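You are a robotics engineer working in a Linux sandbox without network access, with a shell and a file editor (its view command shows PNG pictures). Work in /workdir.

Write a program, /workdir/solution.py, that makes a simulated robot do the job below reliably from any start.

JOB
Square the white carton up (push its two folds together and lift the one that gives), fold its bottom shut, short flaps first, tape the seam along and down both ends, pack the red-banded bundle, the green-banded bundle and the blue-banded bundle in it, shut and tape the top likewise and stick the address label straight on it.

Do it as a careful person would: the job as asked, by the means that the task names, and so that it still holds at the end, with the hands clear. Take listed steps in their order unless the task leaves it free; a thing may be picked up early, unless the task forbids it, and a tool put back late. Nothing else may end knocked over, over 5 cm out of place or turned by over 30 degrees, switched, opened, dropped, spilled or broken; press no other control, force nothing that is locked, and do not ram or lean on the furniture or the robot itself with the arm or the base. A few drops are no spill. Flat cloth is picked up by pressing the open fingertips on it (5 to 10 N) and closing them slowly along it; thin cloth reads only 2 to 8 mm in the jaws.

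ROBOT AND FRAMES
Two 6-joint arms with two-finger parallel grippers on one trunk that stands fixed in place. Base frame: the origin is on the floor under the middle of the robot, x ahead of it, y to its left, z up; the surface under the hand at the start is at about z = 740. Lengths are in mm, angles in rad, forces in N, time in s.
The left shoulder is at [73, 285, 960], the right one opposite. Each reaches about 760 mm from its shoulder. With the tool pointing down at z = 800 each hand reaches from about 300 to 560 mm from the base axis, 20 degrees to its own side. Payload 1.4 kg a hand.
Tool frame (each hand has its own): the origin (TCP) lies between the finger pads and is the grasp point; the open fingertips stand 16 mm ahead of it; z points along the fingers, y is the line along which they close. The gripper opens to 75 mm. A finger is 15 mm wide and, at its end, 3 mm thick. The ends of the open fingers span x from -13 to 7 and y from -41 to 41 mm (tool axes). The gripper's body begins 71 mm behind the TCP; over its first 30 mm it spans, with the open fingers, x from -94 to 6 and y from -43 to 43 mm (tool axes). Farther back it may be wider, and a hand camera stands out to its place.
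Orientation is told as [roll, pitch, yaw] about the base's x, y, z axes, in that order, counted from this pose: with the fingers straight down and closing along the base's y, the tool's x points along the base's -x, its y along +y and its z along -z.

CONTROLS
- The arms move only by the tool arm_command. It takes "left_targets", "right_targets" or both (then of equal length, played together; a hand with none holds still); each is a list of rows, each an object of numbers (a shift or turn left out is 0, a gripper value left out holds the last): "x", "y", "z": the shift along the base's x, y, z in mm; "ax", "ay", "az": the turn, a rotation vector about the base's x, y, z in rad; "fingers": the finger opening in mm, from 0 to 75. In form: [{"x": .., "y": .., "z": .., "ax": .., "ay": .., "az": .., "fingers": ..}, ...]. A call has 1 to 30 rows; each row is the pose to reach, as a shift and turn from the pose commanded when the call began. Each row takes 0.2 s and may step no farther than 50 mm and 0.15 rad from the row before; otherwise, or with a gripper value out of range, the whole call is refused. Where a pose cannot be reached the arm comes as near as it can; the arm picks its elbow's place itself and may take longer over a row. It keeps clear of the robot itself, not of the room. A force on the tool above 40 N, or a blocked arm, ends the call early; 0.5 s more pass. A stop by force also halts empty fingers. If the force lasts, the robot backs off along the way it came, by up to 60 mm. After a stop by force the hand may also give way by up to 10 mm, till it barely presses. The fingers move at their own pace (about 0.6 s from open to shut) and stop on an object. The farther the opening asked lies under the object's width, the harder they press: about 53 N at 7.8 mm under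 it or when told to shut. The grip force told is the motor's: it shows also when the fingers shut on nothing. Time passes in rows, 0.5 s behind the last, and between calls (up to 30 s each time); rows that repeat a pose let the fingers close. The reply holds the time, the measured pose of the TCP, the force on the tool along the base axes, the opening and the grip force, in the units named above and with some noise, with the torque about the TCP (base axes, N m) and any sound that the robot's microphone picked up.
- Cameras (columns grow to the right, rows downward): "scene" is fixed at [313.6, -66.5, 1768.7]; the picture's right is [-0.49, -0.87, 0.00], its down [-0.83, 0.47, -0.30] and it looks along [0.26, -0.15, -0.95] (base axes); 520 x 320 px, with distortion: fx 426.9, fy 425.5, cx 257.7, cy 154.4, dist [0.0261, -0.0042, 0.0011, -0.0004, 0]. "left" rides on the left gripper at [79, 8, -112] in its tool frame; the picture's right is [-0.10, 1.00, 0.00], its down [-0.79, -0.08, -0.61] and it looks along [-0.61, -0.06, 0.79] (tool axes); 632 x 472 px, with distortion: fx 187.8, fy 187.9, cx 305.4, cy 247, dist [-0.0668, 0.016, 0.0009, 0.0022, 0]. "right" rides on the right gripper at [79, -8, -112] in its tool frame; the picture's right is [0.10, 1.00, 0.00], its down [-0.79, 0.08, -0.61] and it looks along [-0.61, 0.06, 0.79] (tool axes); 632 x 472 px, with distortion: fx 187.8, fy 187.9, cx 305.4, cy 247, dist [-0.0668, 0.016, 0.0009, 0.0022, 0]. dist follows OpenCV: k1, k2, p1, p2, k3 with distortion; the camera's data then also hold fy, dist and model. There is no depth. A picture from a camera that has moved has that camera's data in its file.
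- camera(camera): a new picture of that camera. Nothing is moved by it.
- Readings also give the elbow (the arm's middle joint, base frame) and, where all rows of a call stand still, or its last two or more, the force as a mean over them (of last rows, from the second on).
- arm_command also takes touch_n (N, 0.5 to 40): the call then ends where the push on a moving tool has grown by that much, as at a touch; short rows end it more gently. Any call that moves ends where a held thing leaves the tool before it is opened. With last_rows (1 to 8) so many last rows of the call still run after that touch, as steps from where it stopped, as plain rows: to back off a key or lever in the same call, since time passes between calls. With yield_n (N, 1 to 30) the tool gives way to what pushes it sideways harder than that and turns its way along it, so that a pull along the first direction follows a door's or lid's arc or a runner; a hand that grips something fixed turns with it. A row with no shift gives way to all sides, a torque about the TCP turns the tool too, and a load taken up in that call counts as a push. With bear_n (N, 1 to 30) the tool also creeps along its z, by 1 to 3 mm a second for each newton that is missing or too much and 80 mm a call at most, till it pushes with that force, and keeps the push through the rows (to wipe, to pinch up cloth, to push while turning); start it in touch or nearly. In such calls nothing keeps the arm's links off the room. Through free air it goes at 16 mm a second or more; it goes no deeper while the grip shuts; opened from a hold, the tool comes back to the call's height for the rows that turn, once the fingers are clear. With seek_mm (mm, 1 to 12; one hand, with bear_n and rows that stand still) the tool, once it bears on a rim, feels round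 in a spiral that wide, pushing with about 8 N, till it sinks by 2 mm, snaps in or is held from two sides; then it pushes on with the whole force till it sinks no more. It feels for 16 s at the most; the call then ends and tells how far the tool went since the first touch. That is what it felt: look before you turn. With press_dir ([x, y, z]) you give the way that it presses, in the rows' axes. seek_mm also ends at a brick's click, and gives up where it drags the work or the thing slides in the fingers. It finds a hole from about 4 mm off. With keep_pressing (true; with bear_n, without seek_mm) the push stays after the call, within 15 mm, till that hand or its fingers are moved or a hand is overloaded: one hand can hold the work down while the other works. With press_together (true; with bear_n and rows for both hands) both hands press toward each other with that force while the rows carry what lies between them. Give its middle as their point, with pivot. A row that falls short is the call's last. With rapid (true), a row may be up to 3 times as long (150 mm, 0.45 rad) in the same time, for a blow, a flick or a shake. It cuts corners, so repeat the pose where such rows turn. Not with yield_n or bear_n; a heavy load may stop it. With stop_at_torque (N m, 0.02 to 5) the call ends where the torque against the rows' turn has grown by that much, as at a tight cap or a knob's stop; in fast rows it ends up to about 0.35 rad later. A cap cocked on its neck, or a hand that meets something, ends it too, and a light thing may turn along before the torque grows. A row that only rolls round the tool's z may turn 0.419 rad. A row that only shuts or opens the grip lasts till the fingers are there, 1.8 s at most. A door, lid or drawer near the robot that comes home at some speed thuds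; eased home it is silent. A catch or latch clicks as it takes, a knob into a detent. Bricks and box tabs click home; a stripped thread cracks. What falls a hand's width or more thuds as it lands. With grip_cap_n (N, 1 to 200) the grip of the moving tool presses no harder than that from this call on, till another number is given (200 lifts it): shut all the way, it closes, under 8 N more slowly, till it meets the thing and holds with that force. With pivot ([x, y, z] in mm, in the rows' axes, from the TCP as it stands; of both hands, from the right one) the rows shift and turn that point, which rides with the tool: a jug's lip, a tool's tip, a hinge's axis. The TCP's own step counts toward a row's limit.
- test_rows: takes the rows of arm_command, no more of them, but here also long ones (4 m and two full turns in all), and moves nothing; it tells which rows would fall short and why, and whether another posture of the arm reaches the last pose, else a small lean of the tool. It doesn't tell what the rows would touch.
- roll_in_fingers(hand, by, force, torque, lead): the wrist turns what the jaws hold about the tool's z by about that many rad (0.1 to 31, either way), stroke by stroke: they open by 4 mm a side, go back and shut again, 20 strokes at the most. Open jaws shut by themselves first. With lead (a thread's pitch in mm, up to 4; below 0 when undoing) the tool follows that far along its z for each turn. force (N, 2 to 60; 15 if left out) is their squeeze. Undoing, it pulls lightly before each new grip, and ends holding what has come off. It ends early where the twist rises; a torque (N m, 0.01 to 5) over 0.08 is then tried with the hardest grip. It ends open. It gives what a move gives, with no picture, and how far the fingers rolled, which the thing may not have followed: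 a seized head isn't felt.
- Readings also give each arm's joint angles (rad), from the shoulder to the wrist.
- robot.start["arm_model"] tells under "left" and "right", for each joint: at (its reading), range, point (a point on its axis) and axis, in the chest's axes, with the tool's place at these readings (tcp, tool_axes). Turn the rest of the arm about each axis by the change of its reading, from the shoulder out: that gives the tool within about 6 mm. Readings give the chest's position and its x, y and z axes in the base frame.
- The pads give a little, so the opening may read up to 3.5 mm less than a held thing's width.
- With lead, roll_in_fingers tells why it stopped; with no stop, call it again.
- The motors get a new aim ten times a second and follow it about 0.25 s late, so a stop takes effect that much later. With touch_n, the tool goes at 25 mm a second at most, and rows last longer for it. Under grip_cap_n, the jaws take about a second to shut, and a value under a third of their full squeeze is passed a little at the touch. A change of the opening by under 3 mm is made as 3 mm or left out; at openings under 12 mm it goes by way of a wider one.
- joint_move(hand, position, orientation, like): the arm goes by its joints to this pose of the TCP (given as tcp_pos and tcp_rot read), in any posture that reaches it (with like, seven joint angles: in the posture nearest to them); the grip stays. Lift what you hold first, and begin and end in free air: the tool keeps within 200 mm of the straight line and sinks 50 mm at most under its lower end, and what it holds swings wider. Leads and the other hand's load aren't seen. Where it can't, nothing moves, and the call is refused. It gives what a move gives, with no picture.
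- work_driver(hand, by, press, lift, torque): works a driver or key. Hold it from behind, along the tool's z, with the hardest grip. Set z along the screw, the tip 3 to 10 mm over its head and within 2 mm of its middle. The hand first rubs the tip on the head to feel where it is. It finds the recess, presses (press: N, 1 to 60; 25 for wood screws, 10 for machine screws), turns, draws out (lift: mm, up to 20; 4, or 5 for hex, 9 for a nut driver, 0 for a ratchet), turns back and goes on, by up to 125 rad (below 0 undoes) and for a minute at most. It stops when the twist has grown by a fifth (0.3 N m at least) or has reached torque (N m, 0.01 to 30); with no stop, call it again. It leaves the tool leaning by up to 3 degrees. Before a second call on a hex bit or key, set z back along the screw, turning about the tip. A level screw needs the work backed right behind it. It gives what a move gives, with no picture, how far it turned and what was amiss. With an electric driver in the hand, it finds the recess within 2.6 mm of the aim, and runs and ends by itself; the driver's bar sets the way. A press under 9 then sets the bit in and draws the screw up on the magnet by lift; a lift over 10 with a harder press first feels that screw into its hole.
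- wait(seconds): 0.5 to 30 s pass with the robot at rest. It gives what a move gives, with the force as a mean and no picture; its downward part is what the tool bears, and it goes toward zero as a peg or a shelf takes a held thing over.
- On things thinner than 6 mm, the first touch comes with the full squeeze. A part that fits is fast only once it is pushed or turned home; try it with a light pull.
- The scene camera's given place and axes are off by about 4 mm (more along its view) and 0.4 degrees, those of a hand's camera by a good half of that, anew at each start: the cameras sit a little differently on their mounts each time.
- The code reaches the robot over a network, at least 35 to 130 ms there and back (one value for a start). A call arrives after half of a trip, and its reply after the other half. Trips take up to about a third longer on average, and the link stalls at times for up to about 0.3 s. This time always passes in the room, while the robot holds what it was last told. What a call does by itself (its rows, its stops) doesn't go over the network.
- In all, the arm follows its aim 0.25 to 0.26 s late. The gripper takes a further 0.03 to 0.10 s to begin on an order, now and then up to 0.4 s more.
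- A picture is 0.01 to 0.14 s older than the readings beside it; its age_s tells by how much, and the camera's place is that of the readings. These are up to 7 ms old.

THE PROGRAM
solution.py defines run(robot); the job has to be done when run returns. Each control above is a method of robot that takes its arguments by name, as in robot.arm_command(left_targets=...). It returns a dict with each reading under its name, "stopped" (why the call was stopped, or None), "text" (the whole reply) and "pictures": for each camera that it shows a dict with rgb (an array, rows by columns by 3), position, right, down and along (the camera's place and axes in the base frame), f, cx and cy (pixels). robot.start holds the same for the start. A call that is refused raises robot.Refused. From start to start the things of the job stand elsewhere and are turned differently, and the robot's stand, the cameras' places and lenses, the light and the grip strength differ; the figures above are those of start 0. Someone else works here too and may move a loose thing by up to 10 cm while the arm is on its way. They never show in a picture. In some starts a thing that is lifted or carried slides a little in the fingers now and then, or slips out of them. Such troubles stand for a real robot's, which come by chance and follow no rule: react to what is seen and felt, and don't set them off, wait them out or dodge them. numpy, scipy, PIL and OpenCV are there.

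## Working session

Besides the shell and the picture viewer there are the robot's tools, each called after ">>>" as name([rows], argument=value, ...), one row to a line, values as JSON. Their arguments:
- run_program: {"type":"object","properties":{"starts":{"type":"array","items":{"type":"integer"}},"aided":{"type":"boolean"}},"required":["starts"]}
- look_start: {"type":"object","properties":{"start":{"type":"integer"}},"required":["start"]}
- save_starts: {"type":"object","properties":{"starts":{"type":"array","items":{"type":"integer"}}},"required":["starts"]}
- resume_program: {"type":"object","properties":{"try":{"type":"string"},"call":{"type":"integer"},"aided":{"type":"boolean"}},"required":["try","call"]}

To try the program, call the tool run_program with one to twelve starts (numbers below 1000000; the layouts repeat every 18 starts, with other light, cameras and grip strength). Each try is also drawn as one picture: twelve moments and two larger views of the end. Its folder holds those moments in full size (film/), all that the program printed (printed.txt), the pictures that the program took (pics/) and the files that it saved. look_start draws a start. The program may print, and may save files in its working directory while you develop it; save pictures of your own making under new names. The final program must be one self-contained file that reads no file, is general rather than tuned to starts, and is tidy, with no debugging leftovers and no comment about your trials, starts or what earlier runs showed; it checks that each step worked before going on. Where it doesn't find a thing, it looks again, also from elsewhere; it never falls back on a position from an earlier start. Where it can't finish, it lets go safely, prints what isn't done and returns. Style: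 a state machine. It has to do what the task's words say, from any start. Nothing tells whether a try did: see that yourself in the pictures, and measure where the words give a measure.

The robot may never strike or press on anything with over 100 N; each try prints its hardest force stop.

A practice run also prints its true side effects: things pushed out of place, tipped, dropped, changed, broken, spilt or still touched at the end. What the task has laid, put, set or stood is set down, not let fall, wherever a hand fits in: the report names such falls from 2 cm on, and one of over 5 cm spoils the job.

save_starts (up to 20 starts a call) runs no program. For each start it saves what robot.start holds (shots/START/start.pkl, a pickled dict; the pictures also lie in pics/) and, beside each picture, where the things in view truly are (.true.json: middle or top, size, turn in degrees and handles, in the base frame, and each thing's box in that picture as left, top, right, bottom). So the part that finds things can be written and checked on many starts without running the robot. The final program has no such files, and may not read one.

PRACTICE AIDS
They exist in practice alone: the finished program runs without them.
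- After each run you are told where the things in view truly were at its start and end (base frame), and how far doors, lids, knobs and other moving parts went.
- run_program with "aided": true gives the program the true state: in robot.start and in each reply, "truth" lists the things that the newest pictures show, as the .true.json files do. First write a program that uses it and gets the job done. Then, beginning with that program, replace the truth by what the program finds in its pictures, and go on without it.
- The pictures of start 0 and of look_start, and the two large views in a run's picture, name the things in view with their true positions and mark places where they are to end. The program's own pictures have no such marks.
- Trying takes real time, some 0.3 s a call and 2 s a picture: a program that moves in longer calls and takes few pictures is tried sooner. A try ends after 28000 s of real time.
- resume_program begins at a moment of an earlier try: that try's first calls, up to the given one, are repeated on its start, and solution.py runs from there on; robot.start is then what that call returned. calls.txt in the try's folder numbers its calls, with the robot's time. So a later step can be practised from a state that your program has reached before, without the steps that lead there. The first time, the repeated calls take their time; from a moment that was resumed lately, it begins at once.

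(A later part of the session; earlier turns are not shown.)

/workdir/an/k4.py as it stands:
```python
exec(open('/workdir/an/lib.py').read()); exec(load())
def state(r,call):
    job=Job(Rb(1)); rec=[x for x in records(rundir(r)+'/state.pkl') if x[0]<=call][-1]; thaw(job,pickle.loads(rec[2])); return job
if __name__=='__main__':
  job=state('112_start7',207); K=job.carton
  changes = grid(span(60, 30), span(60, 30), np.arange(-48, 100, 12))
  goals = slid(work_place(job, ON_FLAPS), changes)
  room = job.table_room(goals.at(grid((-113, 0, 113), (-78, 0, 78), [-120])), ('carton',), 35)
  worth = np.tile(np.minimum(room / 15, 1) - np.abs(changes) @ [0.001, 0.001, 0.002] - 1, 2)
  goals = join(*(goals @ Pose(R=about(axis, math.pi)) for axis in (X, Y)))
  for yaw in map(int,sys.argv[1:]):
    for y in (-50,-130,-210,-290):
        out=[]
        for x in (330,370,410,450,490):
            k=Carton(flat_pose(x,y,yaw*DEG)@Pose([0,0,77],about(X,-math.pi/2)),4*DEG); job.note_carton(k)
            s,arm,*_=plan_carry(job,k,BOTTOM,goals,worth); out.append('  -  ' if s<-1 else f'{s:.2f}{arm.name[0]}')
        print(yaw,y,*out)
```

```bash
cd /workdir && sed -n 325,349p src/a_core.py && sed -n 1,48p src/b_body.py && cat src/i_open.py src/w_run.py src/n_pack.py src/e4.py
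```

```text
        q, room = self.joints(pose + -self.errors[6:9])
        q = q - self.errors[:6] * DEG
        return q, np.minimum(room, np.minimum(q - LOW, HIGH - q).min(-1))

    def attainable(self, pose, point=TIP):
        """A pose, tilted about a point of the tool as little as it takes to be within reach."""
        if self.reach(pose)[1] > -0.015:
            return pose
        poses = placed(pose.at(point), TILTS @ pose.R, point)
        fit = self.reach(poses)[1] > 0
        if not fit.any():
            raise Failed(f'the {self.name} arm cannot reach {np.round(pose.p)}')
        return poses[fit.argmax()]

    def balls(self, q, opening=None, load=None, as_read=False):
        """Centres and radii of balls that fill the arm and its load, for readings q."""
        errors = self.errors * (not as_read)
        tool, places, ways = self.chain(np.asarray(q) + errors[:6] * DEG)
        hand = np.vstack([hand_balls(self.fingers if opening is None else opening),
                          self.load if load is None else load])
        links = [places[..., a, :] * (1 - t) + places[..., a + 1, :] * t
                 for a, t in ((1, 0.45), (1, 0.7), (1, 1), (2, 0.25), (2, 0.5), (2, 0.75), (3, 0.6))]
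        links += [places[..., a, :] + self.side * far * ways[..., a, :] for a, far in ((3, 22), (3, -22), (4, 48), (4, 70))]
        centres = np.concatenate([np.stack(links, -2), tool.at(hand[:, :3])], -2) + errors[6:9]
        return centres, np.r_[LINK_RADII, hand[:, 3]]


# ---------------------------------------------------------------- moving

SHELF_TOP = 856.0
SHELF = block(Pose(), (-130, -432, 815), (163, 432, SHELF_TOP))
FEET = [block(Pose(), (10, y - 45, SHELF_TOP), (125, y + 45, 930)) for y in (-300, 300)]
MAST = block(Pose(), (-125, -62, SHELF_TOP), (-16, 62, 1800))
ROW_MM, ROW_RAD = 46.0, 0.135
MOST_GIVE = 101.0       # an arm whose command lies much farther off counts as blocked
NO_LOAD = np.zeros((0, 4))
NEAR_TIP = np.clip(20 + 0.3 * hand_balls(0)[:, 2], 0, None)     # room that the fingers need not keep at work


def all_turns(directions=200, rolls=12):
    """Orientations spread evenly over all that there are."""
    k = np.arange(directions) + 0.5
    up, around = 1 - 2 * k / directions, k * math.pi * (3 - math.sqrt(5))
    ring = np.sqrt(1 - up ** 2)
    frames = np.array([axes(z, x=X) for z in np.column_stack([ring * np.cos(around), ring * np.sin(around), up])])
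    return (frames[:, None] @ about(Z, np.arange(rolls) * 2 * math.pi / rolls)).reshape(-1, 3, 3)


TURNS = all_turns()


def padded(radii):
    """The radii of an arm's balls with the room that the robot keeps between its arms' links."""
    return radii + np.where(radii >= 35, 24, np.where(radii >= 19, 14, 4))


def apart(balls, others):
    """The room between an arm's balls, for each of its postures, and the other's in any of theirs."""
    (centres, radii), spots = balls, others[0].reshape(-1, 3)
    squares = (centres ** 2).sum(-1)[..., None] + (spots ** 2).sum(-1) - 2 * centres @ spots.T
    gaps = np.sqrt(np.maximum(squares, 0)) - np.resize(padded(others[1]), len(spots)) - padded(radii)[:, None]
    return gaps.min((-1, -2))


class Step:
    """Where the tool is to be, the force that it is to exert at a point of it, and the opening."""

    def __init__(self, pose, push=None, fingers=None, point=TIP):
        self.pose, self.push, self.fingers, self.point = pose, push, fingers, point


def lag(arm):
    """How far the working point of a tool stands off its aim."""


# ---------------------------------------------------------------- squaring the carton up

FINGER_EDGE = np.array([7.0, 0, 16])
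FLAT_RIM = np.vstack([grid(span(185, 37), (-127, 127), [6]), grid((-185, 185), span(127, 42), [6])])
FLAT_GRIPS = stack([placed(spot, about(Z, roll * DEG) @ R, TIP) for spot in grid((0, -50, 50), (0, -50, 50), [11])
                    for roll in (0, 90, 180, 270) for R in pitched([0, -20, 20])])
STOP_LEANS = (0, 0.1, 0.2, 0.3)
OPENED = Pose([-66, 0, 77], about(X, -math.pi / 2))     # the squared carton, in the flat one's frame


def fold_stop(lean, opened=0):
    """The shut left fingers against the left fold, in the flat carton's frame, with the walls opened by degrees."""
    return placed([-187.6, 0, 1.3 + 7 * lean], about(Y, -0.2 * opened * DEG) @ axes([0.466, lean, -1], y=-X), TIP)


def fold_lifter(opened=2):
    """The open right fingers under the right fold, which swings up on an arc."""
    spot = [35.1 + 150 * math.cos(opened * DEG), 0, 3.2 + 150 * math.sin(opened * DEG)]
    return placed(spot, axes([-0.675, 0, -1], x=-X), FINGER_EDGE)


def roof_spot(opened):
    """A spot on the upper wall, near the right fold."""
    return np.array([-25 + 150 * math.cos(opened * DEG), 0, 3 + 150 * math.sin(opened * DEG)])


def squeeze_scores(job, flats):
    """Scores an array of poses of the flat carton for being squared up there, for each lean of the left hand."""
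    options = dict(touching=True, ignore=('arm', 'carton'))
    right = np.min([job.rate(job.right, flats @ fold_lifter(angle) + 12 * Z, -force * flats.R[:, :, 0], opening=64,
                             **options) for angle, force in ((2, 18), (50, 4), (90, 0))], 0)
    left = [np.min([job.rate(job.left, flats @ (fold_stop(lean, angle) + (-back, 0, 12)), opening=0, **options)
                    for angle, back in ((0, 0), (95, 10))], 0) - lean for lean in STOP_LEANS]
    lying = job.table_room(flats.at(grid((-185, -75, 35), (-130, 130), (40, 100))), ('carton', 'wall'), overhang=110)
    return np.minimum(left, np.minimum(right, lying / 30))


def find_flat_again(job, arm=None, reach=130):
    """Looks for the flat carton, from where a hand stands or else from above."""
    shot = job.shot(arm) if arm else job.look_from(job.right, job.flat.at(FLAT_RIM), (260, 400), 0.75)
    pose, part = locate([shot], FLAT, job.flat, reach, reach / 3, 10 if reach > 50 else 4)
    if part < 0.5 and not arm:
        pose, part = locate(overview(job), FLAT, job.flat, 200, 60, 14)
    if part < 0.4:
        raise Failed('the flat carton is not to be seen')
    job.note_flat(pose)
    return pose


def opening_scores(job, flats):
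    """Scores an array of poses of the flat carton for being squared up there and, less strictly, stood up."""
    score = np.minimum(squeeze_scores(job, flats).max(0), job.table_room(flats.at(FLAT_RIM), ('carton',), 110) / 25)
    grips = pinches(Carton(Pose()), BOTTOM)
    grips = grips[(grips.p[:, 0] < -100) & (np.abs(grips.p[:, 1]) < 15) & (grips.R[:, 1, 2] > 0.6) & (grips.R[:, 2, 0] > 0)]
    poses = (flats[score > 0] @ OPENED)[:, None] @ grips
    ease = np.minimum(*(job.rate(job.right, poses @ Pose(-back * Z), opening=24, touching=True, ignore=('arm', 'carton'))
                        for back in (0, 40)))
    score[score > 0] *= 0.45 + np.clip(ease.max(1), 0, 0.55)
    return score


def plan_drag(job, goal):
    """The score of drawing the flat carton to a goal, and the tool's way; it turns only as it slides some way."""
    flat, options = job.flat, []
    swing = wrap(yaw_of(goal) - yaw_of(flat)) / DEG
    goal = slid(goal, (0, 0, 0.1 * swing + np.clip(swing, -3, 3)))
    detour = min(math.sqrt(max((3 * swing) ** 2 - flat.gap(goal)[0] ** 2, 0)) / 2, 70)
    for way in about(Z, np.arange(0, 360, 45 if detour else 360) * DEG) @ X:
        corners = stack([flat, flat.toward(goal, 0.5) + detour * way, goal])
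        swept = stack([corners[k].toward(corners[k + 1], part) for k in (0, 1) for part in (0, 0.5, 1)])
        grips = job.rate(job.right, swept[:, None] @ FLAT_GRIPS + 12 * Z, touching=True, ignore=('carton',)).min(0)
        room = job.table_room(swept[1:].at(FLAT_RIM), ('carton',), 150).min() + 10
        grip = (grips - norm(FLAT_GRIPS.p[:, :2]) / 150 - 2 * FLAT_GRIPS.R[:, 2, 2]).argmax()
        options.append((min(grips[grip], room / 25) - 0.3 * abs(way @ unit(goal.p - flat.p + 1e-6)) * (detour > 0),
                        corners @ FLAT_GRIPS[grip]))
    return max(options, key=lambda option: option[0])


def choose_drag(job):
    """The flat carton's goal and the tool's way there; None if it lies well enough."""
    xs, ys, yaws = range(290, 471, 12), range(-340, -111, 12), range(-116, -79, 4)
    goals = slid(Pose(TABLE * Z), grid(xs, ys, yaws))
    exact = np.clip(opening_scores(job, goals), -0.1, 1)
    score = uniform_filter(exact.reshape(len(xs), len(ys), -1), 3, mode='constant').ravel()
    now = opening_scores(job, stack([job.flat]))[0]
    job.trace('flat', job.flat.p, round(yaw_of(job.flat) / DEG), round(now, 2), round(score.max(), 2))
    if now > (0.75 - 0.04 * job.visits[place_flat]) * exact[score.argmax()] > 0:
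        return None
    for number in np.argsort(norm(goals.p - job.flat.p) / 1000 - score / max(score.max(), 0.05))[:30]:
        ease, way = plan_drag(job, goals[number])
        if ease > 0.1:
            return goals[number], way
    if now < 0.1:
        raise Failed('there is no room to square the carton up')
    return None


def place_flat(job):
    """Draws the flat carton to where both hands can get at its folds."""
    job.rest(job.left)
    find_flat_again(job)
    plan = choose_drag(job)
    if not plan:
        return square_up
    job.travel(job.right, plan[1][0] + 30 * Z, 75)
    drag(job, job.right, list(plan[1]), 9)
    job.note_flat(plan[0])
    return place_flat


def square_up(job):
    """Pushes the folds together, and lifts the right one till the walls stand square."""
    left, right, flat = job.left, job.right, job.flat
    lean = STOP_LEANS[squeeze_scores(job, stack([flat])).argmax()]
    job.travel(right, flat @ (fold_lifter() + (12, 0, 25)), 64)
    job.travel(left, flat @ (fold_stop(lean) + (-8, 0, 20)), 0)
    for arm in job.arms:
        job.settle(arm, 2)
    frames = {arm: find_flat_again(job, arm, 20) for arm in job.arms}
    along = flat.R[:, 0]
    stop, lifter = frames[left] @ fold_stop(lean), frames[right] @ fold_lifter()
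    job.follow({left: [Step(stop + (-4 * along - 3 * Z))], right: [Step(lifter + (4 * along - 3 * Z))]}, 40)
    for force, down, up in ((0, 3, 0), (3, 3, 0), (6, 3, 0), (12, 3, 0), (18, 3, 0), (18, 0, 4), (18, 0, 12), (18, 0, 24)):
        job.follow({left: [Step(stop, force * along - 3 * Z)],
                    right: [Step(lifter + up * Z, -force * along - down * Z, point=FINGER_EDGE)]}, 30)
        job.trace(force, up)
        if abs(norm(left.true_pose().p - right.true_pose().p) - norm(stop.p - lifter.p)) > 20:
            raise Failed('a hand has slipped off its fold')
        if 0 < force < 18:
            stop, lifter = Pose(left.true_pose().p, stop.R), Pose(right.true_pose().p, lifter.R)
    frames = {left: stop @ fold_stop(lean).inverse(), right: lifter @ fold_lifter().inverse()}

    def lifting(angle, force, down):
        way = flat.R @ unit([220 + 150 * math.cos(angle * DEG), 0, 150 * math.sin(angle * DEG)])
        return {left: [Step(frames[left] @ fold_stop(lean, angle), force * way * [1, 1, 0] - 3 * Z)],
                right: [Step(frames[right] @ fold_lifter(angle), -force * way - down * Z, point=FINGER_EDGE)]}

    for stage in ((25, 10, 0), (35, 6, 0), (50, 4, 0), (70, 4, 0), (88, 3, 2), (90, 1.5, 5)):
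        job.follow(lifting(*stage), 40)
        job.trace(*stage)
    job.forget('carton')
    job.note_carton(Carton(flat @ OPENED))
    job.move(left, left.true_pose() + -18 * along + 18 * Z)
    bend_on(job, frames[left])
    return stand_up


def bend_on(job, flat):
    """The left hand takes over on the upper wall, and bends the walls on past square so that they stay."""
    left, right = job.left, job.right
    shift = flat.R @ (roof_spot(137) - roof_spot(90))
    ease, tool = plan_draw(job, left, ('carton',), [flat.at(roof_spot(90))], shift)
    job.trace('roof', round(ease, 2), np.round(tool.R[:, 2] @ flat.R, 2))
    job.travel(left, tool + 30 * Z, DRAW_OPENING, margin=10)
    job.settle(left, 3, 2)
    job.move(left, tool, push=-6 * Z, speed=40)
    job.move(right, right.true_pose() + flat.R @ [30, 0, 25], speed=60)
    job.trace('taken over')
    for angle, down in ((105, 6), (120, 5), (137, 5), (137, 5), (137, 5), (120, 2), (100, 1), (88, 0)):
        job.move(left, tool + flat.R @ (roof_spot(angle) - roof_spot(90)), push=-down * Z, speed=50)
        job.trace(angle, down)
    job.shift(left, 35 * Z, speed=50)


# ---------------------------------------------------------------- the state machine

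PATIENCE, MOST_VISITS = 3, 25
AFTER_FAILURE = {square_up: place_flat, fold_short: review_flaps, fold_long: review_flaps, swing: review_flaps,
                 take_gun: review_flaps, tape: check_tape, put_gun_down: check_tape, check_tape: review_flaps,
                 pack: line_up, take_label: reach_label, stick_label: review_label}     # other states are tried again


def ease_off(job, arm):
    job.move(arm, arm.true_pose())


def put_back(job, arm):
    """Lays what a hand holds where it came from."""
    if arm.held and job.taken == 'gun':
        put_gun_down(job)
    elif arm.held and job.taken == 'carton':
        set_carton_down(job, arm, job.carton.pose)
    elif arm.held:
        colour = job.taken.split()[-1]
        lay_bundle(job, arm, colour, arm.grasp, job.bundles[colour])


def set_down(job, arm):
    """Lowers what a hand still holds till it rests on what is below, and opens the fingers."""
    if arm.held:
        centres, radii = arm.balls(arm.q)
        job.shift(arm, (TABLE - (centres[:, 2] - radii).min()) * Z, touch_n=8)
        job.grip(arm, 75)
        job.shift(arm, 50 * Z)


def let_go(job, arms):
    """Ends all pushing, lays down what is held, and draws the arms back; the higher one first."""
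    arms = sorted(arms, key=lambda arm: -arm.read.p[2])
    for act in (ease_off, put_back, put_back, set_down, Job.rest, Job.rest):
        for arm in arms:
            with suppress(Exception):
                act(job, arm)


def report(job):
    steps = {'squaring the carton up': job.carton, 'shutting and taping its bottom': job.seams > 0,
             **{f'packing the {colour}-banded bundle': colour in job.packed for colour in BANDS},
             'shutting and taping its top': job.seams > 1, 'sticking the label on': job.label_place}
    undone = [name for name, done in steps.items() if not done]
    print('Not done: ' + ', '.join(undone) if undone else 'The carton is packed, taped and labelled.')


def enter(job, state):
    return state(job)


def recover(job, state):
    """Lets go as far as is needed after a state has failed, and gives the state in which that can be made good."""
    if state is take_gun and holds_lid(job):
        let_go(job, [job.right])
        return take_gun
    if not job.label_hold:
        let_go(job, job.arms)
    return AFTER_FAILURE.get(state, state)


def work(job, state):
    """Each state does one step, checks it, and gives the next."""
    failures = Counter()
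    while state and job.visits[state] < MOST_VISITS:
        job.visits[state] += 1
        try:
            failures[state], state = 0, enter(job, state)
        except Exception as reason:
            print(f'{state.__name__}: {reason}')
            failures[state] += 1
            if failures[state] <= PATIENCE:
                state = recover(job, state)
            elif state is return_gun:
                let_go(job, job.arms)
                state = reach_label
            else:
                break
    let_go(job, job.arms)
    report(job)


def run(robot):
    work(Job(robot), survey)


# ---------------------------------------------------------------- packing

FLOOR = Pose((2 * BOARD - HALF[2]) * Z, about(Z, math.pi))      # in the carton's frame, x to its left
PACKING = dict(zip(BANDS, ([(40, 186, 16), (42, 150, 12), (48, 100, 9), (54, 45, 8), (53, 8, 8)],
                           [(-40, 186, 16), (-42, 150, 13), (-48, 100, 12), (-55, 42, 12), (-50, 9, 12)],
                           [(0, 186, 16), (0, 150, 12), (0, 100, 8), (0, 39, 6)])))     # x, z and roll, from the top


def packing_path(colour):
    """A bundle's poses on its way into the carton: to the left end, to the right end, or on top of those two."""
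    return stack([FLOOR @ Pose([x, -8, z], about(X, -roll * DEG)) for x, z, roll in PACKING[colour]])


def pack(job):
    """Lays the next bundle in the carton."""
    arm, colour = job.right, next(colour for colour in BANDS if colour not in job.packed)
    bundles, grips = packing_path(colour), PACK_GRIPS[colour]
    if 'bundle ' + colour not in job.things:
        if is_packed(job, colour):
            return line_up
        find_bundle(job, colour)
    scores = grip_scores(job, arm, colour, job.bundles[colour], grips)
    job.trace(colour, scores)
    if scores.max() < 0.1:
        bring_on(job, [colour])
        return pack
    pick_bundle(job, arm, colour, grips[scores.argmax()], grips[0])
    carry_bundle(job, arm, job.carton.pose @ bundles[0] @ grips[0] + 6 * Z, 10)
    if job.see_hold(arm, BANDS[colour], grips[0], BUNDLE_BALLS, 0.3).gap(grips[0])[0] > 10:
        raise Failed(f'the {colour}-banded bundle has slid in the fingers')
    carton = sight_carton(job, job.shot(arm), 9, rise=4)
    if not carton:
        raise Failed('the carton is not where it was')
    path = carton.pose @ bundles @ grips[0]
    job.move(arm, path[0])
    job.settle(arm, 2)
    for stage in range(1, len(path.p)):
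        job.move(arm, path[stage], speed=60)
        job.trace(stage)
        if lag(arm)[2] > 12:
            job.follow({arm: [Step(pose) for pose in path[stage - 1::-1]]}, 80)
            raise Failed(f'the {colour}-banded bundle does not go in')
    job.grip(arm, 66)
    job.follow({arm: [Step(pose) for pose in path[-2::-1]]}, 80)
    if not is_packed(job, colour):
        raise Failed(f'the {colour}-banded bundle does not lie in the carton')
    return pack if len(job.packed) < len(BANDS) else line_up


def is_packed(job, colour):
    """Sees and notes whether a bundle lies in its place in the carton, low enough for the flaps to shut."""
    for number in range(3):
        carton = glance(job, job.right)
        place = carton.pose @ Pose(packing_path(colour).p[-1] - 7 * Z)
        shot = job.look_from(job.right, place.at(FOOT), slant=0.9, afresh=True) if number else job.shot(job.right)
        found = locate_bundle([shot], colour, place, 30, rise=10)
        job.trace('in', found and carton.pose.local(found.p))
        if found and found.p[2] + BUNDLE[2] < carton.lid.p[2]:
            job.packed.append(colour)
            break
    return colour in job.packed
MOST_FAILS = 4
traced('sight_carton', lambda r, job, s, *a, **k: f'{s.call}{s.arm.name[0]} {r and kdiff(r, true_box(s.truth))}')
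traced('find_carton', lambda r, job, *a, **k: kdiff(r, true_box(now(job))))
def true_gun(T): return true_pose_of('red tape gun', T) @ Pose([31.4, 6.2, 29])
traced('locate', lambda r, shots, o, *a, **k: f"{shots[0].call} {r[1]:.2f} " + (f"{off(r[0], true_gun(shots[0].truth))} z{r[0].p[2] - GUN_HEIGHT:.0f}" if o is GUN and 'red tape gun' in shots[0].truth else
       f"{off(r[0], true_pose_of('address label', shots[0].truth), 180)} z{r[0].p[2] - shots[0].truth['address label']['centre'][2]:.0f}" if o is LABEL and 'address label' in shots[0].truth else ''))
def main(job):
    work(job, globals()[FIRST] if STATE else survey)
UNTIL = ()
if DRY:
    def check_tape(job): job.seams += 1; return return_gun if job.carton.taped else turn_over
```

```bash
cd /workdir && cat src/l_gun.py src/l_tape.py
```

```text
# ---------------------------------------------------------------- handling the tape gun

GUN_MIDDLE = Pose([-31.4, -6.2, 0])
GUN_BALLS = np.array([(*about(Z, k * 60 * DEG) @ (26 * X), 30) for k in range(6)]
                     + [(110, -62, z, 13) for z in (-16, 0, 16)] + [(70, -35, z, 18) for z in (-12, 12)]
                     + [(x, -24, 0, 16) for x in range(-70, -181, -22)])
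WORKING_GRIPS = grid((-80, -88), (-6, -3, 0, 4), (0, -10, 10), [0])
OTHER_GRIPS = grid((-80, -92, -105, -120, -140, -165), span(40, 10), (0, -10, 10, -20, 20, -30, 30), (0, 180))


def gun_grip(x=-86, tilt=0, roll=0, spin=0):
    """A grip of the gun's handle from its upper side; without spin, the camera is toward the hub."""
    R = about(X, roll * DEG) @ about(Y, -tilt * DEG) @ axes(-Z, x=X) @ about(Z, spin * DEG)
    return Pose([x, -24, 0], R) @ Pose(4 * Z)


def gun_scores(job, poses, grips):
    """Scores grips of the gun where it lies, and the way down to them."""
    options = dict(opening=50, load=NO_LOAD, touching=True, ignore=('arm', 'gun'))
    return np.minimum(*(job.rate(job.right, poses @ grips + height * Z, **options) for height in (0, 50)))


def grip_worth(job, pose, rows):
    """Scores rows of gun_grip's arguments for taking the gun up; the nearer to square and to the hub, the better."""
    grips, balls = stack([gun_grip(*row) for row in rows]), hand_balls(50)
    centres = grips.at(balls[:, :3])
    room = (np.maximum(norm(centres[..., :2]) - 56, centres[..., 2] - 28) - balls[:, 3]).min(-1)    # to the roll
    score = np.minimum(np.minimum(gun_scores(job, pose, grips), (room - rows[:, 3] / 40) / 6), 0.8)
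    return np.where(score > 0.1, score - np.abs(rows - [-84, -2, 0, 0]) @ [1 / 250, 1 / 200, 1 / 60, 0], -9)


def gun_places(job):
    """Free places for the gun round its home, and how far each is from it; 1 is out of place."""
    changes = grid(span(132, 12), span(132, 12), np.arange(-24, 85, 6))
    places = slid(job.gun_home @ GUN_MIDDLE, changes) @ GUN_MIDDLE.inverse()
    cost = np.maximum(norm(changes[:, :2]) / 50, np.abs(changes[:, 2]) / 30) + norm(changes) / 1000
    points, home = places.at(GUN_BALLS[:, :3]), job.gun_home.at(GUN_BALLS[:, :3])
    beyond = job.table.local(points)[..., 0].max(-1) - job.table.local(home)[:, 0].max()
    room = job.table_room(points[:, :11], ('gun',))
    free = (room > min(25, room[cost.argmin()] - 3)) & (beyond < 25)
    return places[free], cost[free]


def find_gun(job):
    """Looks for the gun where it was last, and then all over the table. If it was moved there, so is its home."""
    last, lay_there = job.gun, 'gun body' in job.things
    shot = job.look_from(job.right, last.at(GUN.points[::4]), (220, 330), 0.75)
    pose, part = locate([shot], GUN, last, 125, 45, 12)
    if part < 0.45:
        pose, part = locate(overview(job), GUN, flat_pose(250, -500, 0, GUN_HEIGHT), (320, 300), 180, 14)
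    if part < 0.4:
        raise Failed('the tape gun is lost')
    job.note_gun(pose)
    if not job.gun_home or lay_there and last.gap(pose)[0] > 25:
        job.gun_home = pose @ last.inverse() @ (job.gun_home or last)


def check_hold(job):
    job.see_hold(job.right, GUN, job.right.grasp, GUN_BALLS, 0.3)


def see_gun(job):
    """The gun's pose as seen from the hand that stands over it."""
    pose, part = locate([job.shot(job.right)], GUN, job.gun, 30, 10, 6, rise=5)
    if part < 0.35:
        raise Failed('the tape gun is not where it was')
    return pose


def pick_gun(job, x, tilt, roll, spin):
    arm, grip = job.right, gun_grip(x, tilt, roll, spin)
    job.travel(arm, job.gun @ grip + 55 * Z, 50)
    pose = see_gun(job)
    if spin:        # the hub is then seen edge on, which tells only how the gun lies sideways
        pose = pose @ Pose(pose.local(job.gun.p) * [1, 0, 1])
    if arm.reach(pose @ grip)[1] < -0.02:
        raise Failed('the tape gun lies beyond this grip')
    job.move(arm, pose @ grip + 35 * Z)
    job.settle(arm, 1.5)
    job.move(arm, pose @ grip, speed=60)
    job.settle(arm, 2)
    if arm.true_pose().p[2] > arm.aim.pose.p[2] + 5 or not 17 < job.grip(arm, 0) < 29:
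        job.grip(arm, 50)
        job.shift(arm, 55 * Z)
        raise Failed('the tape gun was not gripped')
    job.take(arm, 'gun', gun_grip(x, tilt, 0, spin), GUN_BALLS, 4)
    job.shift(arm, 25 * Z, speed=50)
    check_hold(job)


def lay_gun(job, goal):
    """Lays the gun down till the table bears it, and lets go."""
    arm = job.right
    job.travel(arm, goal @ arm.grasp + 25 * Z, margin=12, pace=0.7)
    check_hold(job)
    pose = goal @ arm.grasp
    job.move(arm, pose + 15 * Z)
    job.settle(arm, 3, 2)
    job.move(arm, pose, speed=40)
    job.move(arm, pose, push=-4.5 * Z, speed=40)
    job.grip(arm, 50)
    job.note_gun(goal)
    job.move(arm, pose + 55 * Z, speed=80)


def nearest_place(job, places, cost, hold):
    """The place of least cost at which the gun can be laid down with a hold, and that cost."""
    among = np.flatnonzero(job.right.reach(places @ hold)[1] > 0.04)
    among = among[np.argsort(cost[among])[:900]]
    score = gun_scores(job, places[among], hold)
    total = np.where(score > 0.25, cost[among] + 0.3 * np.maximum(0.8 - score, 0), 9)
    return (places[among[total.argmin()]], total.min()) if len(among) else (None, 9)


def draw_gun(job, shifts, worth):
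    """Slides the gun by the best of some shifts, with the fingertips on its roll."""
    pose, options = job.gun, []
    for number in np.argsort(-np.asarray(worth))[:4]:
        ease, tool = plan_draw(job, job.right, ('arm', 'gun'), pose.at(grid(span(16, 16), span(16, 16), [27])), shifts[number])
        options.append((ease + worth[number], tool, shifts[number]))
    score, tool, shift = max(options, key=lambda option: option[0], default=(-9,) * 3)
    job.trace('draw gun', round(score, 2), shift)
    if score < 0:
        raise Failed('the hand does not get at the tape gun')
    draw_along(job, job.right, tool, shift, 9, lambda: see_gun(job).p - pose.p)
    job.forget('gun')
    job.gun = pose + shift


def free_gun(job):
    """Draws the gun out from where no grip gets at its handle."""
    shifts = np.vstack([about(Z, np.arange(0, 360, 30) * DEG) @ (far * X) for far in (45, 75)])
    shifts = shifts[job.table_room((job.gun + shifts).at(GUN_BALLS[:11, :3]), ('gun',)) > 25]
    draw_gun(job, shifts, [max(grip_worth(job, job.gun + shift, WORKING_GRIPS).max(),
                               grip_worth(job, job.gun + shift, OTHER_GRIPS).max() - 0.3) - norm(shift) / 500
                           for shift in shifts])


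def move_gun(job, places, cost):
    """Takes the gun with any grip that serves, and lays it at the best of some places."""
    worth, options = grip_worth(job, job.gun, OTHER_GRIPS), []
    for number in np.argsort(-worth)[:40]:
        if worth[number] > -9:
            goal, price = nearest_place(job, places, cost, gun_grip(*OTHER_GRIPS[number] * [1, 1, 0, 1]))
            options.append((price - worth[number], goal, OTHER_GRIPS[number]))
    price, goal, row = min(options, key=lambda option: option[0], default=(9, None, None))
    job.trace('move gun', round(price, 2), row)
    if price > 5:
        free_gun(job)
    else:
        pick_gun(job, *row)
        lay_gun(job, goal)


def take_gun(job):
    """Takes the gun for taping; first it is turned, if the wrist does not reach round to that grip."""
    find_gun(job)
    worth = grip_worth(job, job.gun, WORKING_GRIPS)
    if worth.max() > 0.1:
        pick_gun(job, *WORKING_GRIPS[worth.argmax()])
        return tape
    places, cost = gun_places(job)
    among = np.flatnonzero(job.right.reach(places @ gun_grip(tilt=-2))[1] > 0.16)
    among = among[np.argsort(cost[among])[:300]]
    among = among[gun_scores(job, places[among], gun_grip(tilt=-2)) > 0.8]
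    move_gun(job, places[among], cost[among])
    return take_gun


def put_gun_down(job):
    goal, price = nearest_place(job, *gun_places(job), job.right.grasp)
    if price > 5:
        raise Failed('there is no place for the tape gun')
    lay_gun(job, goal)
    return check_tape


def return_gun(job):
    """Sees to it that the gun lies as it was found."""
    find_gun(job)
    shift, angle = (job.gun @ GUN_MIDDLE).gap(job.gun_home @ GUN_MIDDLE)
    if shift < 38 and angle < 24 * DEG or job.visits[return_gun] > 5:
        return reach_label
    if angle < 24 * DEG and job.visits[return_gun] > 1:
        home = (job.gun_home @ GUN_MIDDLE).p - (job.gun @ GUN_MIDDLE).p
        draw_gun(job, np.outer((1, 0.8, 0.6), home), (0.4, 0.3, 0.2))
    else:
        move_gun(job, *gun_places(job))
    return return_gun


# ---------------------------------------------------------------- taping

ROLLER, ROLLER_RADIUS = np.array([108.0, -59, 0]), 12.5
TAPE_TRACK = [(140, -41, 85), (131, 22, 85), (25, 15, 82), (-104, 15, 18), (-133, 20, 10), (-126, -21, -10),
              (-126, -55, 0), (-126, -55, 45), (-160, -55, 40)]     # the roller's x and z, and the handle's rise


def gun_pose(x, z, rise):
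    """The gun in the lid's frame, its handle leading to the left."""
    return placed([x, 0, z], about(Y, rise * DEG) @ about(X, math.pi / 2), ROLLER)


def held_balls(grip, balls):
    return np.column_stack([grip.local(balls[:, :3]), balls[:, 3]])


def taping_scores(job, poses):
    """Scores an array of poses of the standing carton for the gun's getting round it."""
    grip = gun_grip(tilt=-3)
    track = stack([Carton(Pose()).lid @ gun_pose(*mark) @ grip for mark in TAPE_TRACK])
    score = job.rate(job.right, poses[:, None] @ track, opening=22, load=held_balls(grip, GUN_BALLS),
                     ignore=('arm', 'carton')).min(1)
    foot = poses.at(grid((-113, 0, 113), (-78, 0, 78), [0])) * [1, 1, 0] + (TABLE + 30) * Z
    crossing = (poses.p[:, 1] + 235) / 100      # farther to the right, the forearms meet as the left end is taped
    return np.min([score, job.table_room(foot, ('carton',), 45) / 25, crossing], 0)


def work_scores(job, poses):
    """Scores an array of poses of the standing carton for being packed, shut and taped there."""
    carton = Carton(Pose())
    tasks = [(job.left, [long_step(carton, side, angle, roll, 0).pose + 20 * Z * (angle == 0)
                         for side in LONG for angle, roll in ((0, 12), (90, 0))], 75),
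             (job.right, [bridge_step(carton, 85, 0).pose, bridge_step(carton, 0, 0).pose,
                          latch_step(carton, 4, 0).pose], 0)]
    if poses.p[0, 2] < ON_FLAPS - 30:
        tasks.append((job.right, [packing_path(colour)[k] @ PACK_GRIPS[colour][0] for colour in BANDS for k in (0, -1)], 60))
    scores = [job.rate(arm, poses[:, None] @ stack(keys), opening=opening, load=NO_LOAD, ignore=('arm', 'carton')).min(1)
              for arm, keys, opening in tasks]
    return np.min(scores + [taping_scores(job, poses)], 0)


def work_place(job, height):
    """The best pose for the standing carton, with room for its being set down a little off."""
    xs, ys, yaws = range(380, 521, 14), range(-224, -83, 12), range(-104, -71, 4)
    poses = slid(Pose(height * Z), grid(xs, ys, yaws))
    score = np.clip(work_scores(job, poses), -0.5, 1).reshape(len(xs), len(ys), -1)
    return poses[(uniform_filter(score, 3, mode='constant') + 0.3 * score).argmax()]


def swing(job):
    """Swings the shut carton about its left end, where the left hand holds it, if the gun would not get round it."""
    arm, carton, angles = job.right, job.carton, span(24, 2)
    pivot = Pose(carton.pose.at(-95 * X))
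    swings = pivot @ Pose(R=about(Z, angles * DEG)) @ pivot.inverse()
    scores = np.minimum(taping_scores(job, swings @ carton.pose), 0.9)
    best = (uniform_filter(scores, 3) - np.abs(angles) / 200).argmax()
    job.trace('swing', np.round(scores[::2], 1), angles[best])
    if scores[angles == 0] > min(0.5, scores[best] - 0.15):
        return take_gun
    wall = carton.wall('front' if angles[best] > 0 else 'back')
    out = wall.R[:, 2]
    poses = join(*(placed(wall.at([0, up, BOARD + 10]) + 90 * carton.pose.R[:, 0], TURNS, TIP) for up in (0, 28)))
    gaps = hand_room(carton, poses, 0)
    poses = (poses + -gaps[:, None] * out)[gaps > -6]
    ways = join(poses[None] + 20 * out, swings[[best], None] @ poses)
    score = job.rate(arm, ways, opening=0, touching=True, ignore=('carton',)).min(0) - 0.2 * poses.R[:, :, 2] @ out
    pose = poses[score.argmax()]
    job.trace(score.max(), pose.R[:, 2])
    job.travel(arm, pose + 20 * out, 0)
    job.move(arm, pose, speed=60)
    job.move(arm, swings[best] @ pose, push=-2 * out, speed=40)
    job.settle(arm, 4, 2)
    job.trace('swung')
    job.move(arm, swings[best] @ pose + 30 * out)
    job.note_carton(carton.at(swings[best] @ carton.pose))
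    find_carton(job)
    return swing


def steadying_step(job, carton, steps):
    """The left fingertips press stiffly on the lid, near the seam and clear of some steps of the right arm."""
    (left, right), turns = job.arms, TURNS[TURNS[:, 2, 2] < -0.4]
    push = -13 * Z - 3.5 * carton.pose.R[:, 0]
    poses = join(*(placed(carton.lid.at(spot), turns, TIP) for spot in grid((-15, -45, -75), span(50, 25), [BOARD])))
    poses = poses[left.reach(poses + 45 * Z)[1] > 0.03]
    poses = poses[job.rate(left, poses, opening=0, touching=True, ignore=('arm',)) > 0.4]
    q, others = left.reach(poses)[0], right.reach(stack([step.pose for step in steps]))[0]
    torque, sent = left.torques(q, push, TIP), [*others, *(job.command(right, step) for step in steps)]
    strain, aside = left.give(q, torque) / MOST_GIVE, np.abs(carton.lid.local(poses.at(TIP))[:, 1])
    ordered = q + torque / STIFFNESS / np.maximum(strain, 1)[:, None]
    room = np.minimum(job.clearance(left, q, 0, ignore=('carton',), other_q=others, touching=True),
                      apart(left.balls(ordered, 0), right.balls(sent, load=NO_LOAD)) + 4)
    best = (np.minimum(room, 12) - np.maximum(10 * strain, 40 * strain - 30) - aside / 12).argmax()
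    job.trace('steady', room.max(), room[best], strain[best], carton.lid.local(poses[best].at(TIP)), poses[best].R[:, 2] @ carton.pose.R)
    return Step(poses[best], push)


def tape(job):
    """Rolls the gun up the right end, along the seam and down the left end, and draws it off over its blade."""
    left, right = job.arms
    carton, felt = job.carton, np.zeros(3)
    along, wall, top = carton.pose.R[:, 0], HALF[0] + BOARD + ROLLER_RADIUS, BOARD + ROLLER_RADIUS

    def step(x, z, rise, sideways=0, down=0):
        """The roller's place and the handle's rise, with the pushes along the carton and down."""
        pose = carton.lid @ (gun_pose(x, z, rise) + felt) @ right.grasp
        return Step(pose, sideways * along - down * Z, point=right.grasp.local(ROLLER))

    def roll(*marks):
        job.follow({right: [step(*mark) for mark in marks]}, 45)
        job.trace(*np.round(marks[-1]))
        if norm(lag(right)) > 28:
            raise Failed('the carton gives way under the gun')
        return np.clip(lag(right) @ carton.pose.R, -12, 12)

    def postures(*marks):
        return right.reach(stack([step(*mark).pose for mark in marks]))[0]

    if not holds_lid(job):
        raise Failed('the left hand has lost its hold on the flaps')
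    job.travel(right, step(165, -30, 85).pose, pace=0.7)
    check_hold(job)
    roll((140, -41, 85))
    job.settle(right)
    job.move(left, left.aim.pose, push=2 * along - 12 * Z, point=PADDLE)
    felt[0] = roll((wall, -41, 85, -3), (wall, -41, 85, -7), (wall, -41, 85, -7))[0]
    roll((wall, -13, 85, -6.5, -1))
    job.move(left, left.aim.pose, push=-12 * Z, point=PADDLE)
    roll((127, -13, 85), (131, 22, 85, 0, -1), (104, 22, 82))
    felt[2] = roll((104, top, 82), (104, top, 82, 0, 3))[2]
    felt[2] += roll((104, top, 82, 0, 7))[2] / 2
    roll((65, top, 82, -1, 7), (25, top, 82, -1, 7))

    job.follow({left: [Step(left.aim.pose), Step(left.aim.pose + (70 * Z - 40 * along))]}, 80)
    job.make_way(left, postures((25, top, 82), (-20, top, 60), (-65, top, 38), *TAPE_TRACK[3:]))
    roll((-20, top, 60, -1, 7), (-65, top, 38, -1, 7), (-104, top, 18, -1, 7))
    roll((-106, 18, 18), (-133, 20, 10), (-133, -21, -10))
    job.settle(right)

    steady = steadying_step(job, carton, [step(-wall, -21, -10, 7.5), step(-wall, -55, 0, 7.5)])
    job.travel(left, steady.pose + 25 * Z, 0, margin=10)
    job.settle(left, 1.5)
    job.follow({left: [Step(steady.pose), Step(steady.pose, -4 * Z), Step(steady.pose, -11 * Z)]}, 60)
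    felt[0] += roll((-wall, -21, -10, 3))[0]
    job.follow({left: [steady]}, 60)
    roll((-wall, -21, -10, 7.5))
    roll((-wall, -55, 0, 7.5, 1))
    roll((-wall, -55, 0))
    job.follow({left: [Step(steady.pose), Step(steady.pose + 45 * Z)]}, 80)
    job.make_way(left, postures((-wall, -55, 0), (-wall, -55, 25), *TAPE_TRACK[-2:]))
    roll((-wall, -55, 52), (-160, -55, 45), (-190, -30, 35))
    return put_gun_down


def check_tape(job):
    """Sees that the lid stays shut by itself, and that the tape runs over it and down both ends."""
    job.rest(job.left)
    carton = find_carton(job, guesses=LID_GUESSES)
    if min(carton.angles[side, TOP] for side in LONG) < 80 * DEG:
        raise Failed('the tape does not keep the flaps shut')
    for arm, side in zip(job.arms[::-1], SHORT[::-1]):
        wall, across = carton.wall(side), span(42, 6)
        rows = [wall.at(grid(across, [up], [BOARD + 1])) for up in (15, 28)]
        rows += [carton.lid.at(grid([x * SIDES[side][0]], across, [BOARD + 1])) for x in (60, 90)]
        job.rest(job.other(arm))
        shot = job.look_from(arm, np.vstack(rows), (130, 230), 0.85, side=unit(wall.R[:, 2] + Z))
        colours = shot.colour_at(warmth, np.array(rows))
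        brown = colours > middle(colours[:, [0, 1, -2, -1]]) + 0.25
        job.trace(side, brown.sum(1), np.isnan(colours).sum(1))
        if ((brown | np.isnan(colours)).sum(1) < 4).any():
            raise Failed(f'the tape does not run down the {side} end')
    job.seams = 1 + carton.taped
    return return_gun if carton.taped else turn_over
```

```bash
cd /workdir && ls -t an | head -20 && cat src/e_things.py && cat an/ed.py && cat an/n11.py an/n7.py && for f in $(ls -t an/*.py | head -4); do echo "== $f"; head -60 $f; done
```

```text
n16.py
n15.py
n14.py
n13.py
n12.py
n11.py
n10.py
n9.py
n8.py
n7.py
n6.py
n5.py
n4.py
n3.py
n2.py
n1.py
m17.py
m16.py
m15.py
m14.py


# ---------------------------------------------------------------- the other things

def flat_outline():
    """The upper faces of the flat carton's flaps; x runs from its left fold to the right, y to its top."""
    def corner(x, y):
        return x, y, 6.3 + 5.2 * min(x + 185, 150) / 150

    rows = []
    for side in (1, -1):
        for x0, x1, end in ((-183, -38, 123.5), (-32.4, 183, 127.2)):
            rows += edge(corner(x0, side * end), corner(x1, side * end), side * Y)
            rows += edge(corner(x0, side * 51), corner(x0, side * end), -X)
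            rows += edge(corner(x1, side * 51), corner(x1, side * end), X)
    return Outline(whiteness, rows)


FLAT = flat_outline()


def band_rows(x=18.5, y=28.0, z=32.5):
    """The band round a bundle, which lies along x."""
    rows = []
    for s in (1, -1):
        rows += edge((s * x, -y, z), (s * x, y, z), s * X, spacing=4)
        for height, out, face, across in ((z, s * Y, Z, s * Y), (z, Z, s * Y, Z), (0, -Z, s * Y, 0 * Z)):
            rows += edge((-x, s * y, height), (x, s * y, height), out, face, across, 4)
        for end in (1, -1):
            rows += edge((end * x, s * y, 0), (end * x, s * y, z), end * X, s * Y, spacing=4)
    return rows


BANDS = {'red': Outline(redness, band_rows()), 'green': Outline(greenness, band_rows()),
         'blue': Outline(blueness, band_rows())}


def gun_outline():
    """The red hub and handle of the tape gun, which lies on its side; x runs from the handle to the hub."""
    ways = about(Z, np.arange(36) * 10 * DEG)
    rows = [(37 * R[:, 0] + 26 * Z, R[:, 1], R[:, 0], Z, 0 * Z) for R in ways]
    rows += edge((-192, -35, 14), (-192, -13, 14), -X, Z, -X)
    for y, out in ((-35, -Y), (-13, Y)):
        rows += edge((-192, y, 14), (-64, y, 14), out, Z, out, 6)
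        rows += edge((-192, y, -14), (-64, y, -14), -Z, out, spacing=6)
    return Outline(redness, rows)


GUN, GUN_HEIGHT = gun_outline(), TABLE + 29
LABEL, LABEL_HEIGHT = Outline(whiteness, rectangle((-38, -57), (38, 57), 0)), TABLE + 75    # -y is its free end
LEAN = Pose(2 * Z, about(X, 59.2 * DEG))    # the leaflet's sheet, from the middle of its lower edge
LEAFLET = Outline(whiteness, edge((-210, 0, 0), (210, 0, 0), -Y, spacing=10)
                  + edge((-210, 0, 0), (-210, 190, 0), -X, spacing=10)
                  + edge((210, 0, 0), (210, 190, 0), X, spacing=10)).at(LEAN)
TABLE_SIDE = Outline(warmth, edge((0, -250, 0), (0, 350, 0), -X, spacing=10))
BUNDLE = np.array([98.0, 55.0, 34.0])


def locate_bundle(shots, colour, pose, reach, rise=0.01):
    """A bundle's pose near a first one, or None."""
    band = BANDS[colour]
    found, part = locate(shots, band, pose, reach, 90, 9, rise=rise)
    inner, outer = (middle([shot.colour_at(band.colour, found.at(grid((-x, x), span(22, 11), [32.5]))) for shot in shots])
                    for x in (14, 34))
    return slid(found, (0, 0, 180 * (found.R[:, 0] @ pose.R[:, 0] < 0))) if part > 0.35 and inner > outer + 0.12 else None


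def bundle_block(pose):
    return block(pose, BUNDLE * [-0.5, -0.5, 0], BUNDLE * [0.5, 0.5, 1])


def gun_blocks(pose):
    return {'gun body': block(pose, (-60, -75, -29), (125, 58, 29)),
            'gun handle': block(pose, (-195, -38, -29), (-60, -10, 15))}
def sub(f,a,b):
    f='/workdir/src/'+f; s=open(f).read(); assert s.count(a)==1,(f,a,s.count(a)); open(f,'w').write(s.replace(a,b))
def between(f,a,b,new):
    f='/workdir/src/'+f; s=open(f).read(); i=s.index(a); j=s.index(b,i) if b else len(s); open(f,'w').write(s[:i]+new+s[j:])
exec(open('/workdir/an/n7.py').read())
job=state('114_start10',68)
def travel(self,arm,pose,fingers=None,margin=18,**k):
    pose=arm.attainable(pose); q=arm.reach(pose)[0]; print(arm.name,'to',np.round(pose.p),np.round(q,2),'%.0f'%job.clearance(arm,q),end=' '); t=time.time()
    if fingers is not None: arm.fingers=fingers
    try: print(len(job.way(arm,q,margin,(),[])),'%.1f'%(time.time()-t))
    except Failed as e: print(e); why(job,arm,pose)
    arm.q=q; arm.aim=Step(pose); arm.sent=arm.read=arm.tool(q)
def move(self,arm,pose,**k): arm.q=arm.reach(pose)[0]; arm.aim=Step(pose); arm.sent=arm.read=arm.tool(arm.q)
def grip(self,arm,f,**k):
    arm.fingers=f; arm.opening=f or 55
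    if f: arm.hold()
    return arm.opening
Job.travel=travel; Job.move=move; Job.settle=lambda *a,**k:0; Job.grip=grip; Job.shot=lambda *a:None; Job.trace=lambda *a:0
to_shelf(job,'red',0.4)
__name__='x'; exec(open('/workdir/an/k4.py').read())
def first_states(tag,pat='11[24]*'):
    out={}
    for d in sorted(glob.glob('/workdir/runs/'+pat)):
        if not os.path.exists(d+'/state.pkl'): continue
        R=[x for x in records(d+'/state.pkl') if x[1]==tag]
        if R: out[int(d.split('start')[1])%18]=(os.path.basename(d),R[0][2])
    return dict(sorted(out.items()))
def job_of(s):
    job=Job(Rb(1)); TRUTH.clear(); thaw(job,pickle.loads(s)); job.visits=Counter(); return job
if sys.argv[0].endswith('n7.py'):
  rows, slants = grid((0, -20, 20, -32, 32), span(70, 10)), grid((0, -10, 10, -20, 20), (0, -11, 11, -22, 22))
  for n,(r,s) in first_states('shelve').items():
    job=job_of(s); out=[]
    for c,P in job.bundles.items():
        others={k:job.things.pop(k) for k in list(job.things) if k.startswith('bundle') and c not in k}
        best=max(((bundle_worth(job,a,c,P),a) for a in job.arms),key=lambda o:o[0].max()); W,a=best; i,j=np.unravel_index(W.argmax(),W.shape)
        job.things|=others
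        if W.max()<0.5: out.append(f"{c[0]}({P.p[0]:.0f},{P.p[1]:.0f},{(yaw_of(P)/DEG+90)%180-90:.0f}) wall{job.things['wall'].distance(P.at(FOOT)).min():.0f} {a.name[0]} {W.max():.2f} cost{GRIP_COSTS[i,j]:.2f} {rows[i%len(rows)]}{slants[j]}")
    print(n,r,*out)
== an/n16.py
exec(open('/workdir/an/n7.py').read())
for n,(r,s) in first_states('shelve').items():
    job=job_of(s); job.forget('bundle'); job.forget('carton'); out=[]
    for h in (ON_FLAPS,ON_FLAPS-77):
        W=work_place(job,h); out.append(f"{np.round(W.p[:2])}{yaw_of(W)/DEG:.0f} {work_scores(job,stack([W]))[0]:.2f}")
    print(n,*out,'table',np.round(job.table.p[:2]),'label',np.round(job.label.p[:2]),'leaflet',np.round(job.things['leaflet'].pose.p[:2]) if 'leaflet' in job.things else None,flush=True)
== an/n15.py
exec(open('/workdir/an/lib.py').read()); exec(real())
for d in sorted(glob.glob('/workdir/runs/11[24]*')):
    r=os.path.basename(d); calls=[]
    if 'take_gun' not in open(d+'/printed.txt').read(): continue
    for rec in records(d+'/shots.pkl'):
        j=Job(Rb(1)); thaw(j,rec[3])
        if rec[1]=='right' and j.gun and j.right.fingers==50 and norm(j.right.aim.pose.p-j.gun.at([-95,-24,55]))<50: calls.append(rec[0])
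    out=[]
    for c in calls:
        job,S=stored(r,[c]); s=S[0]; pose,part=locate([s],GUN,job.gun,30,10,6,rise=5)
        out.append(f"{'S' if job.right.aim.pose.R[:,0]@job.gun.R[:,0]<0 else 'n'}{np.round(job.gun.local(pose.p)).astype(int)}{part:.1f}")
    print(r,*out)
== an/n14.py
exec(open('/workdir/an/lib.py').read()); exec(real())
ims=[]
for r,c in (('114_start110',361),('114_start110',449),('114_start110',516),('114_start108',360),('114_start108',359)):
    recs=[x[0] for x in records(rundir(r)+'/shots.pkl') if abs(x[0]-c)<1]
    if not recs: continue
    job,S=stored(r,recs); s=S[0]
    pose,part=locate([s],GUN,job.gun,30,10,6,rise=5); T=true_pose_of('red tape gun',s.truth)@Pose([31.4,6.2,29])
    print(r,c,'prior',np.round(job.gun.p),'seen',np.round(pose.p),round(yaw_of(pose)/DEG,1),'%.2f'%part,'true',np.round(T.p),yaw_of(T)/DEG,'seen in prior',np.round(job.gun.local(pose.p)))
    ims.append(draw(s,GUN.at(pose),GUN.at(job.gun)))
sheet(ims[:4],2,1.0)
== an/n13.py
exec(open('/workdir/an/n7.py').read())
for d in sorted(glob.glob('/workdir/runs/*')):
    if not os.path.exists(d+'/log.pkl') or 'arm was blocked' not in open(d+'/printed.txt').read(): continue
    L=records(d+'/log.pkl'); n=0
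    for k,l in enumerate(L):
        s=isinstance(l,dict) and l.get('stopped') or ''
        if 'blocked' in s and n<2:
            h='left' if 'left' in s else 'right'; n+=1
            print(os.path.basename(d),k,s[11:].split(';')[0].replace('the arm was blocked',''),'LEAN' if 'leant' in l['text'] else '',np.round(np.delete(l[h+'_joint angles'],2),2),'o',l[h+'_opening'],np.round(l[h+'_contact_force']))
```

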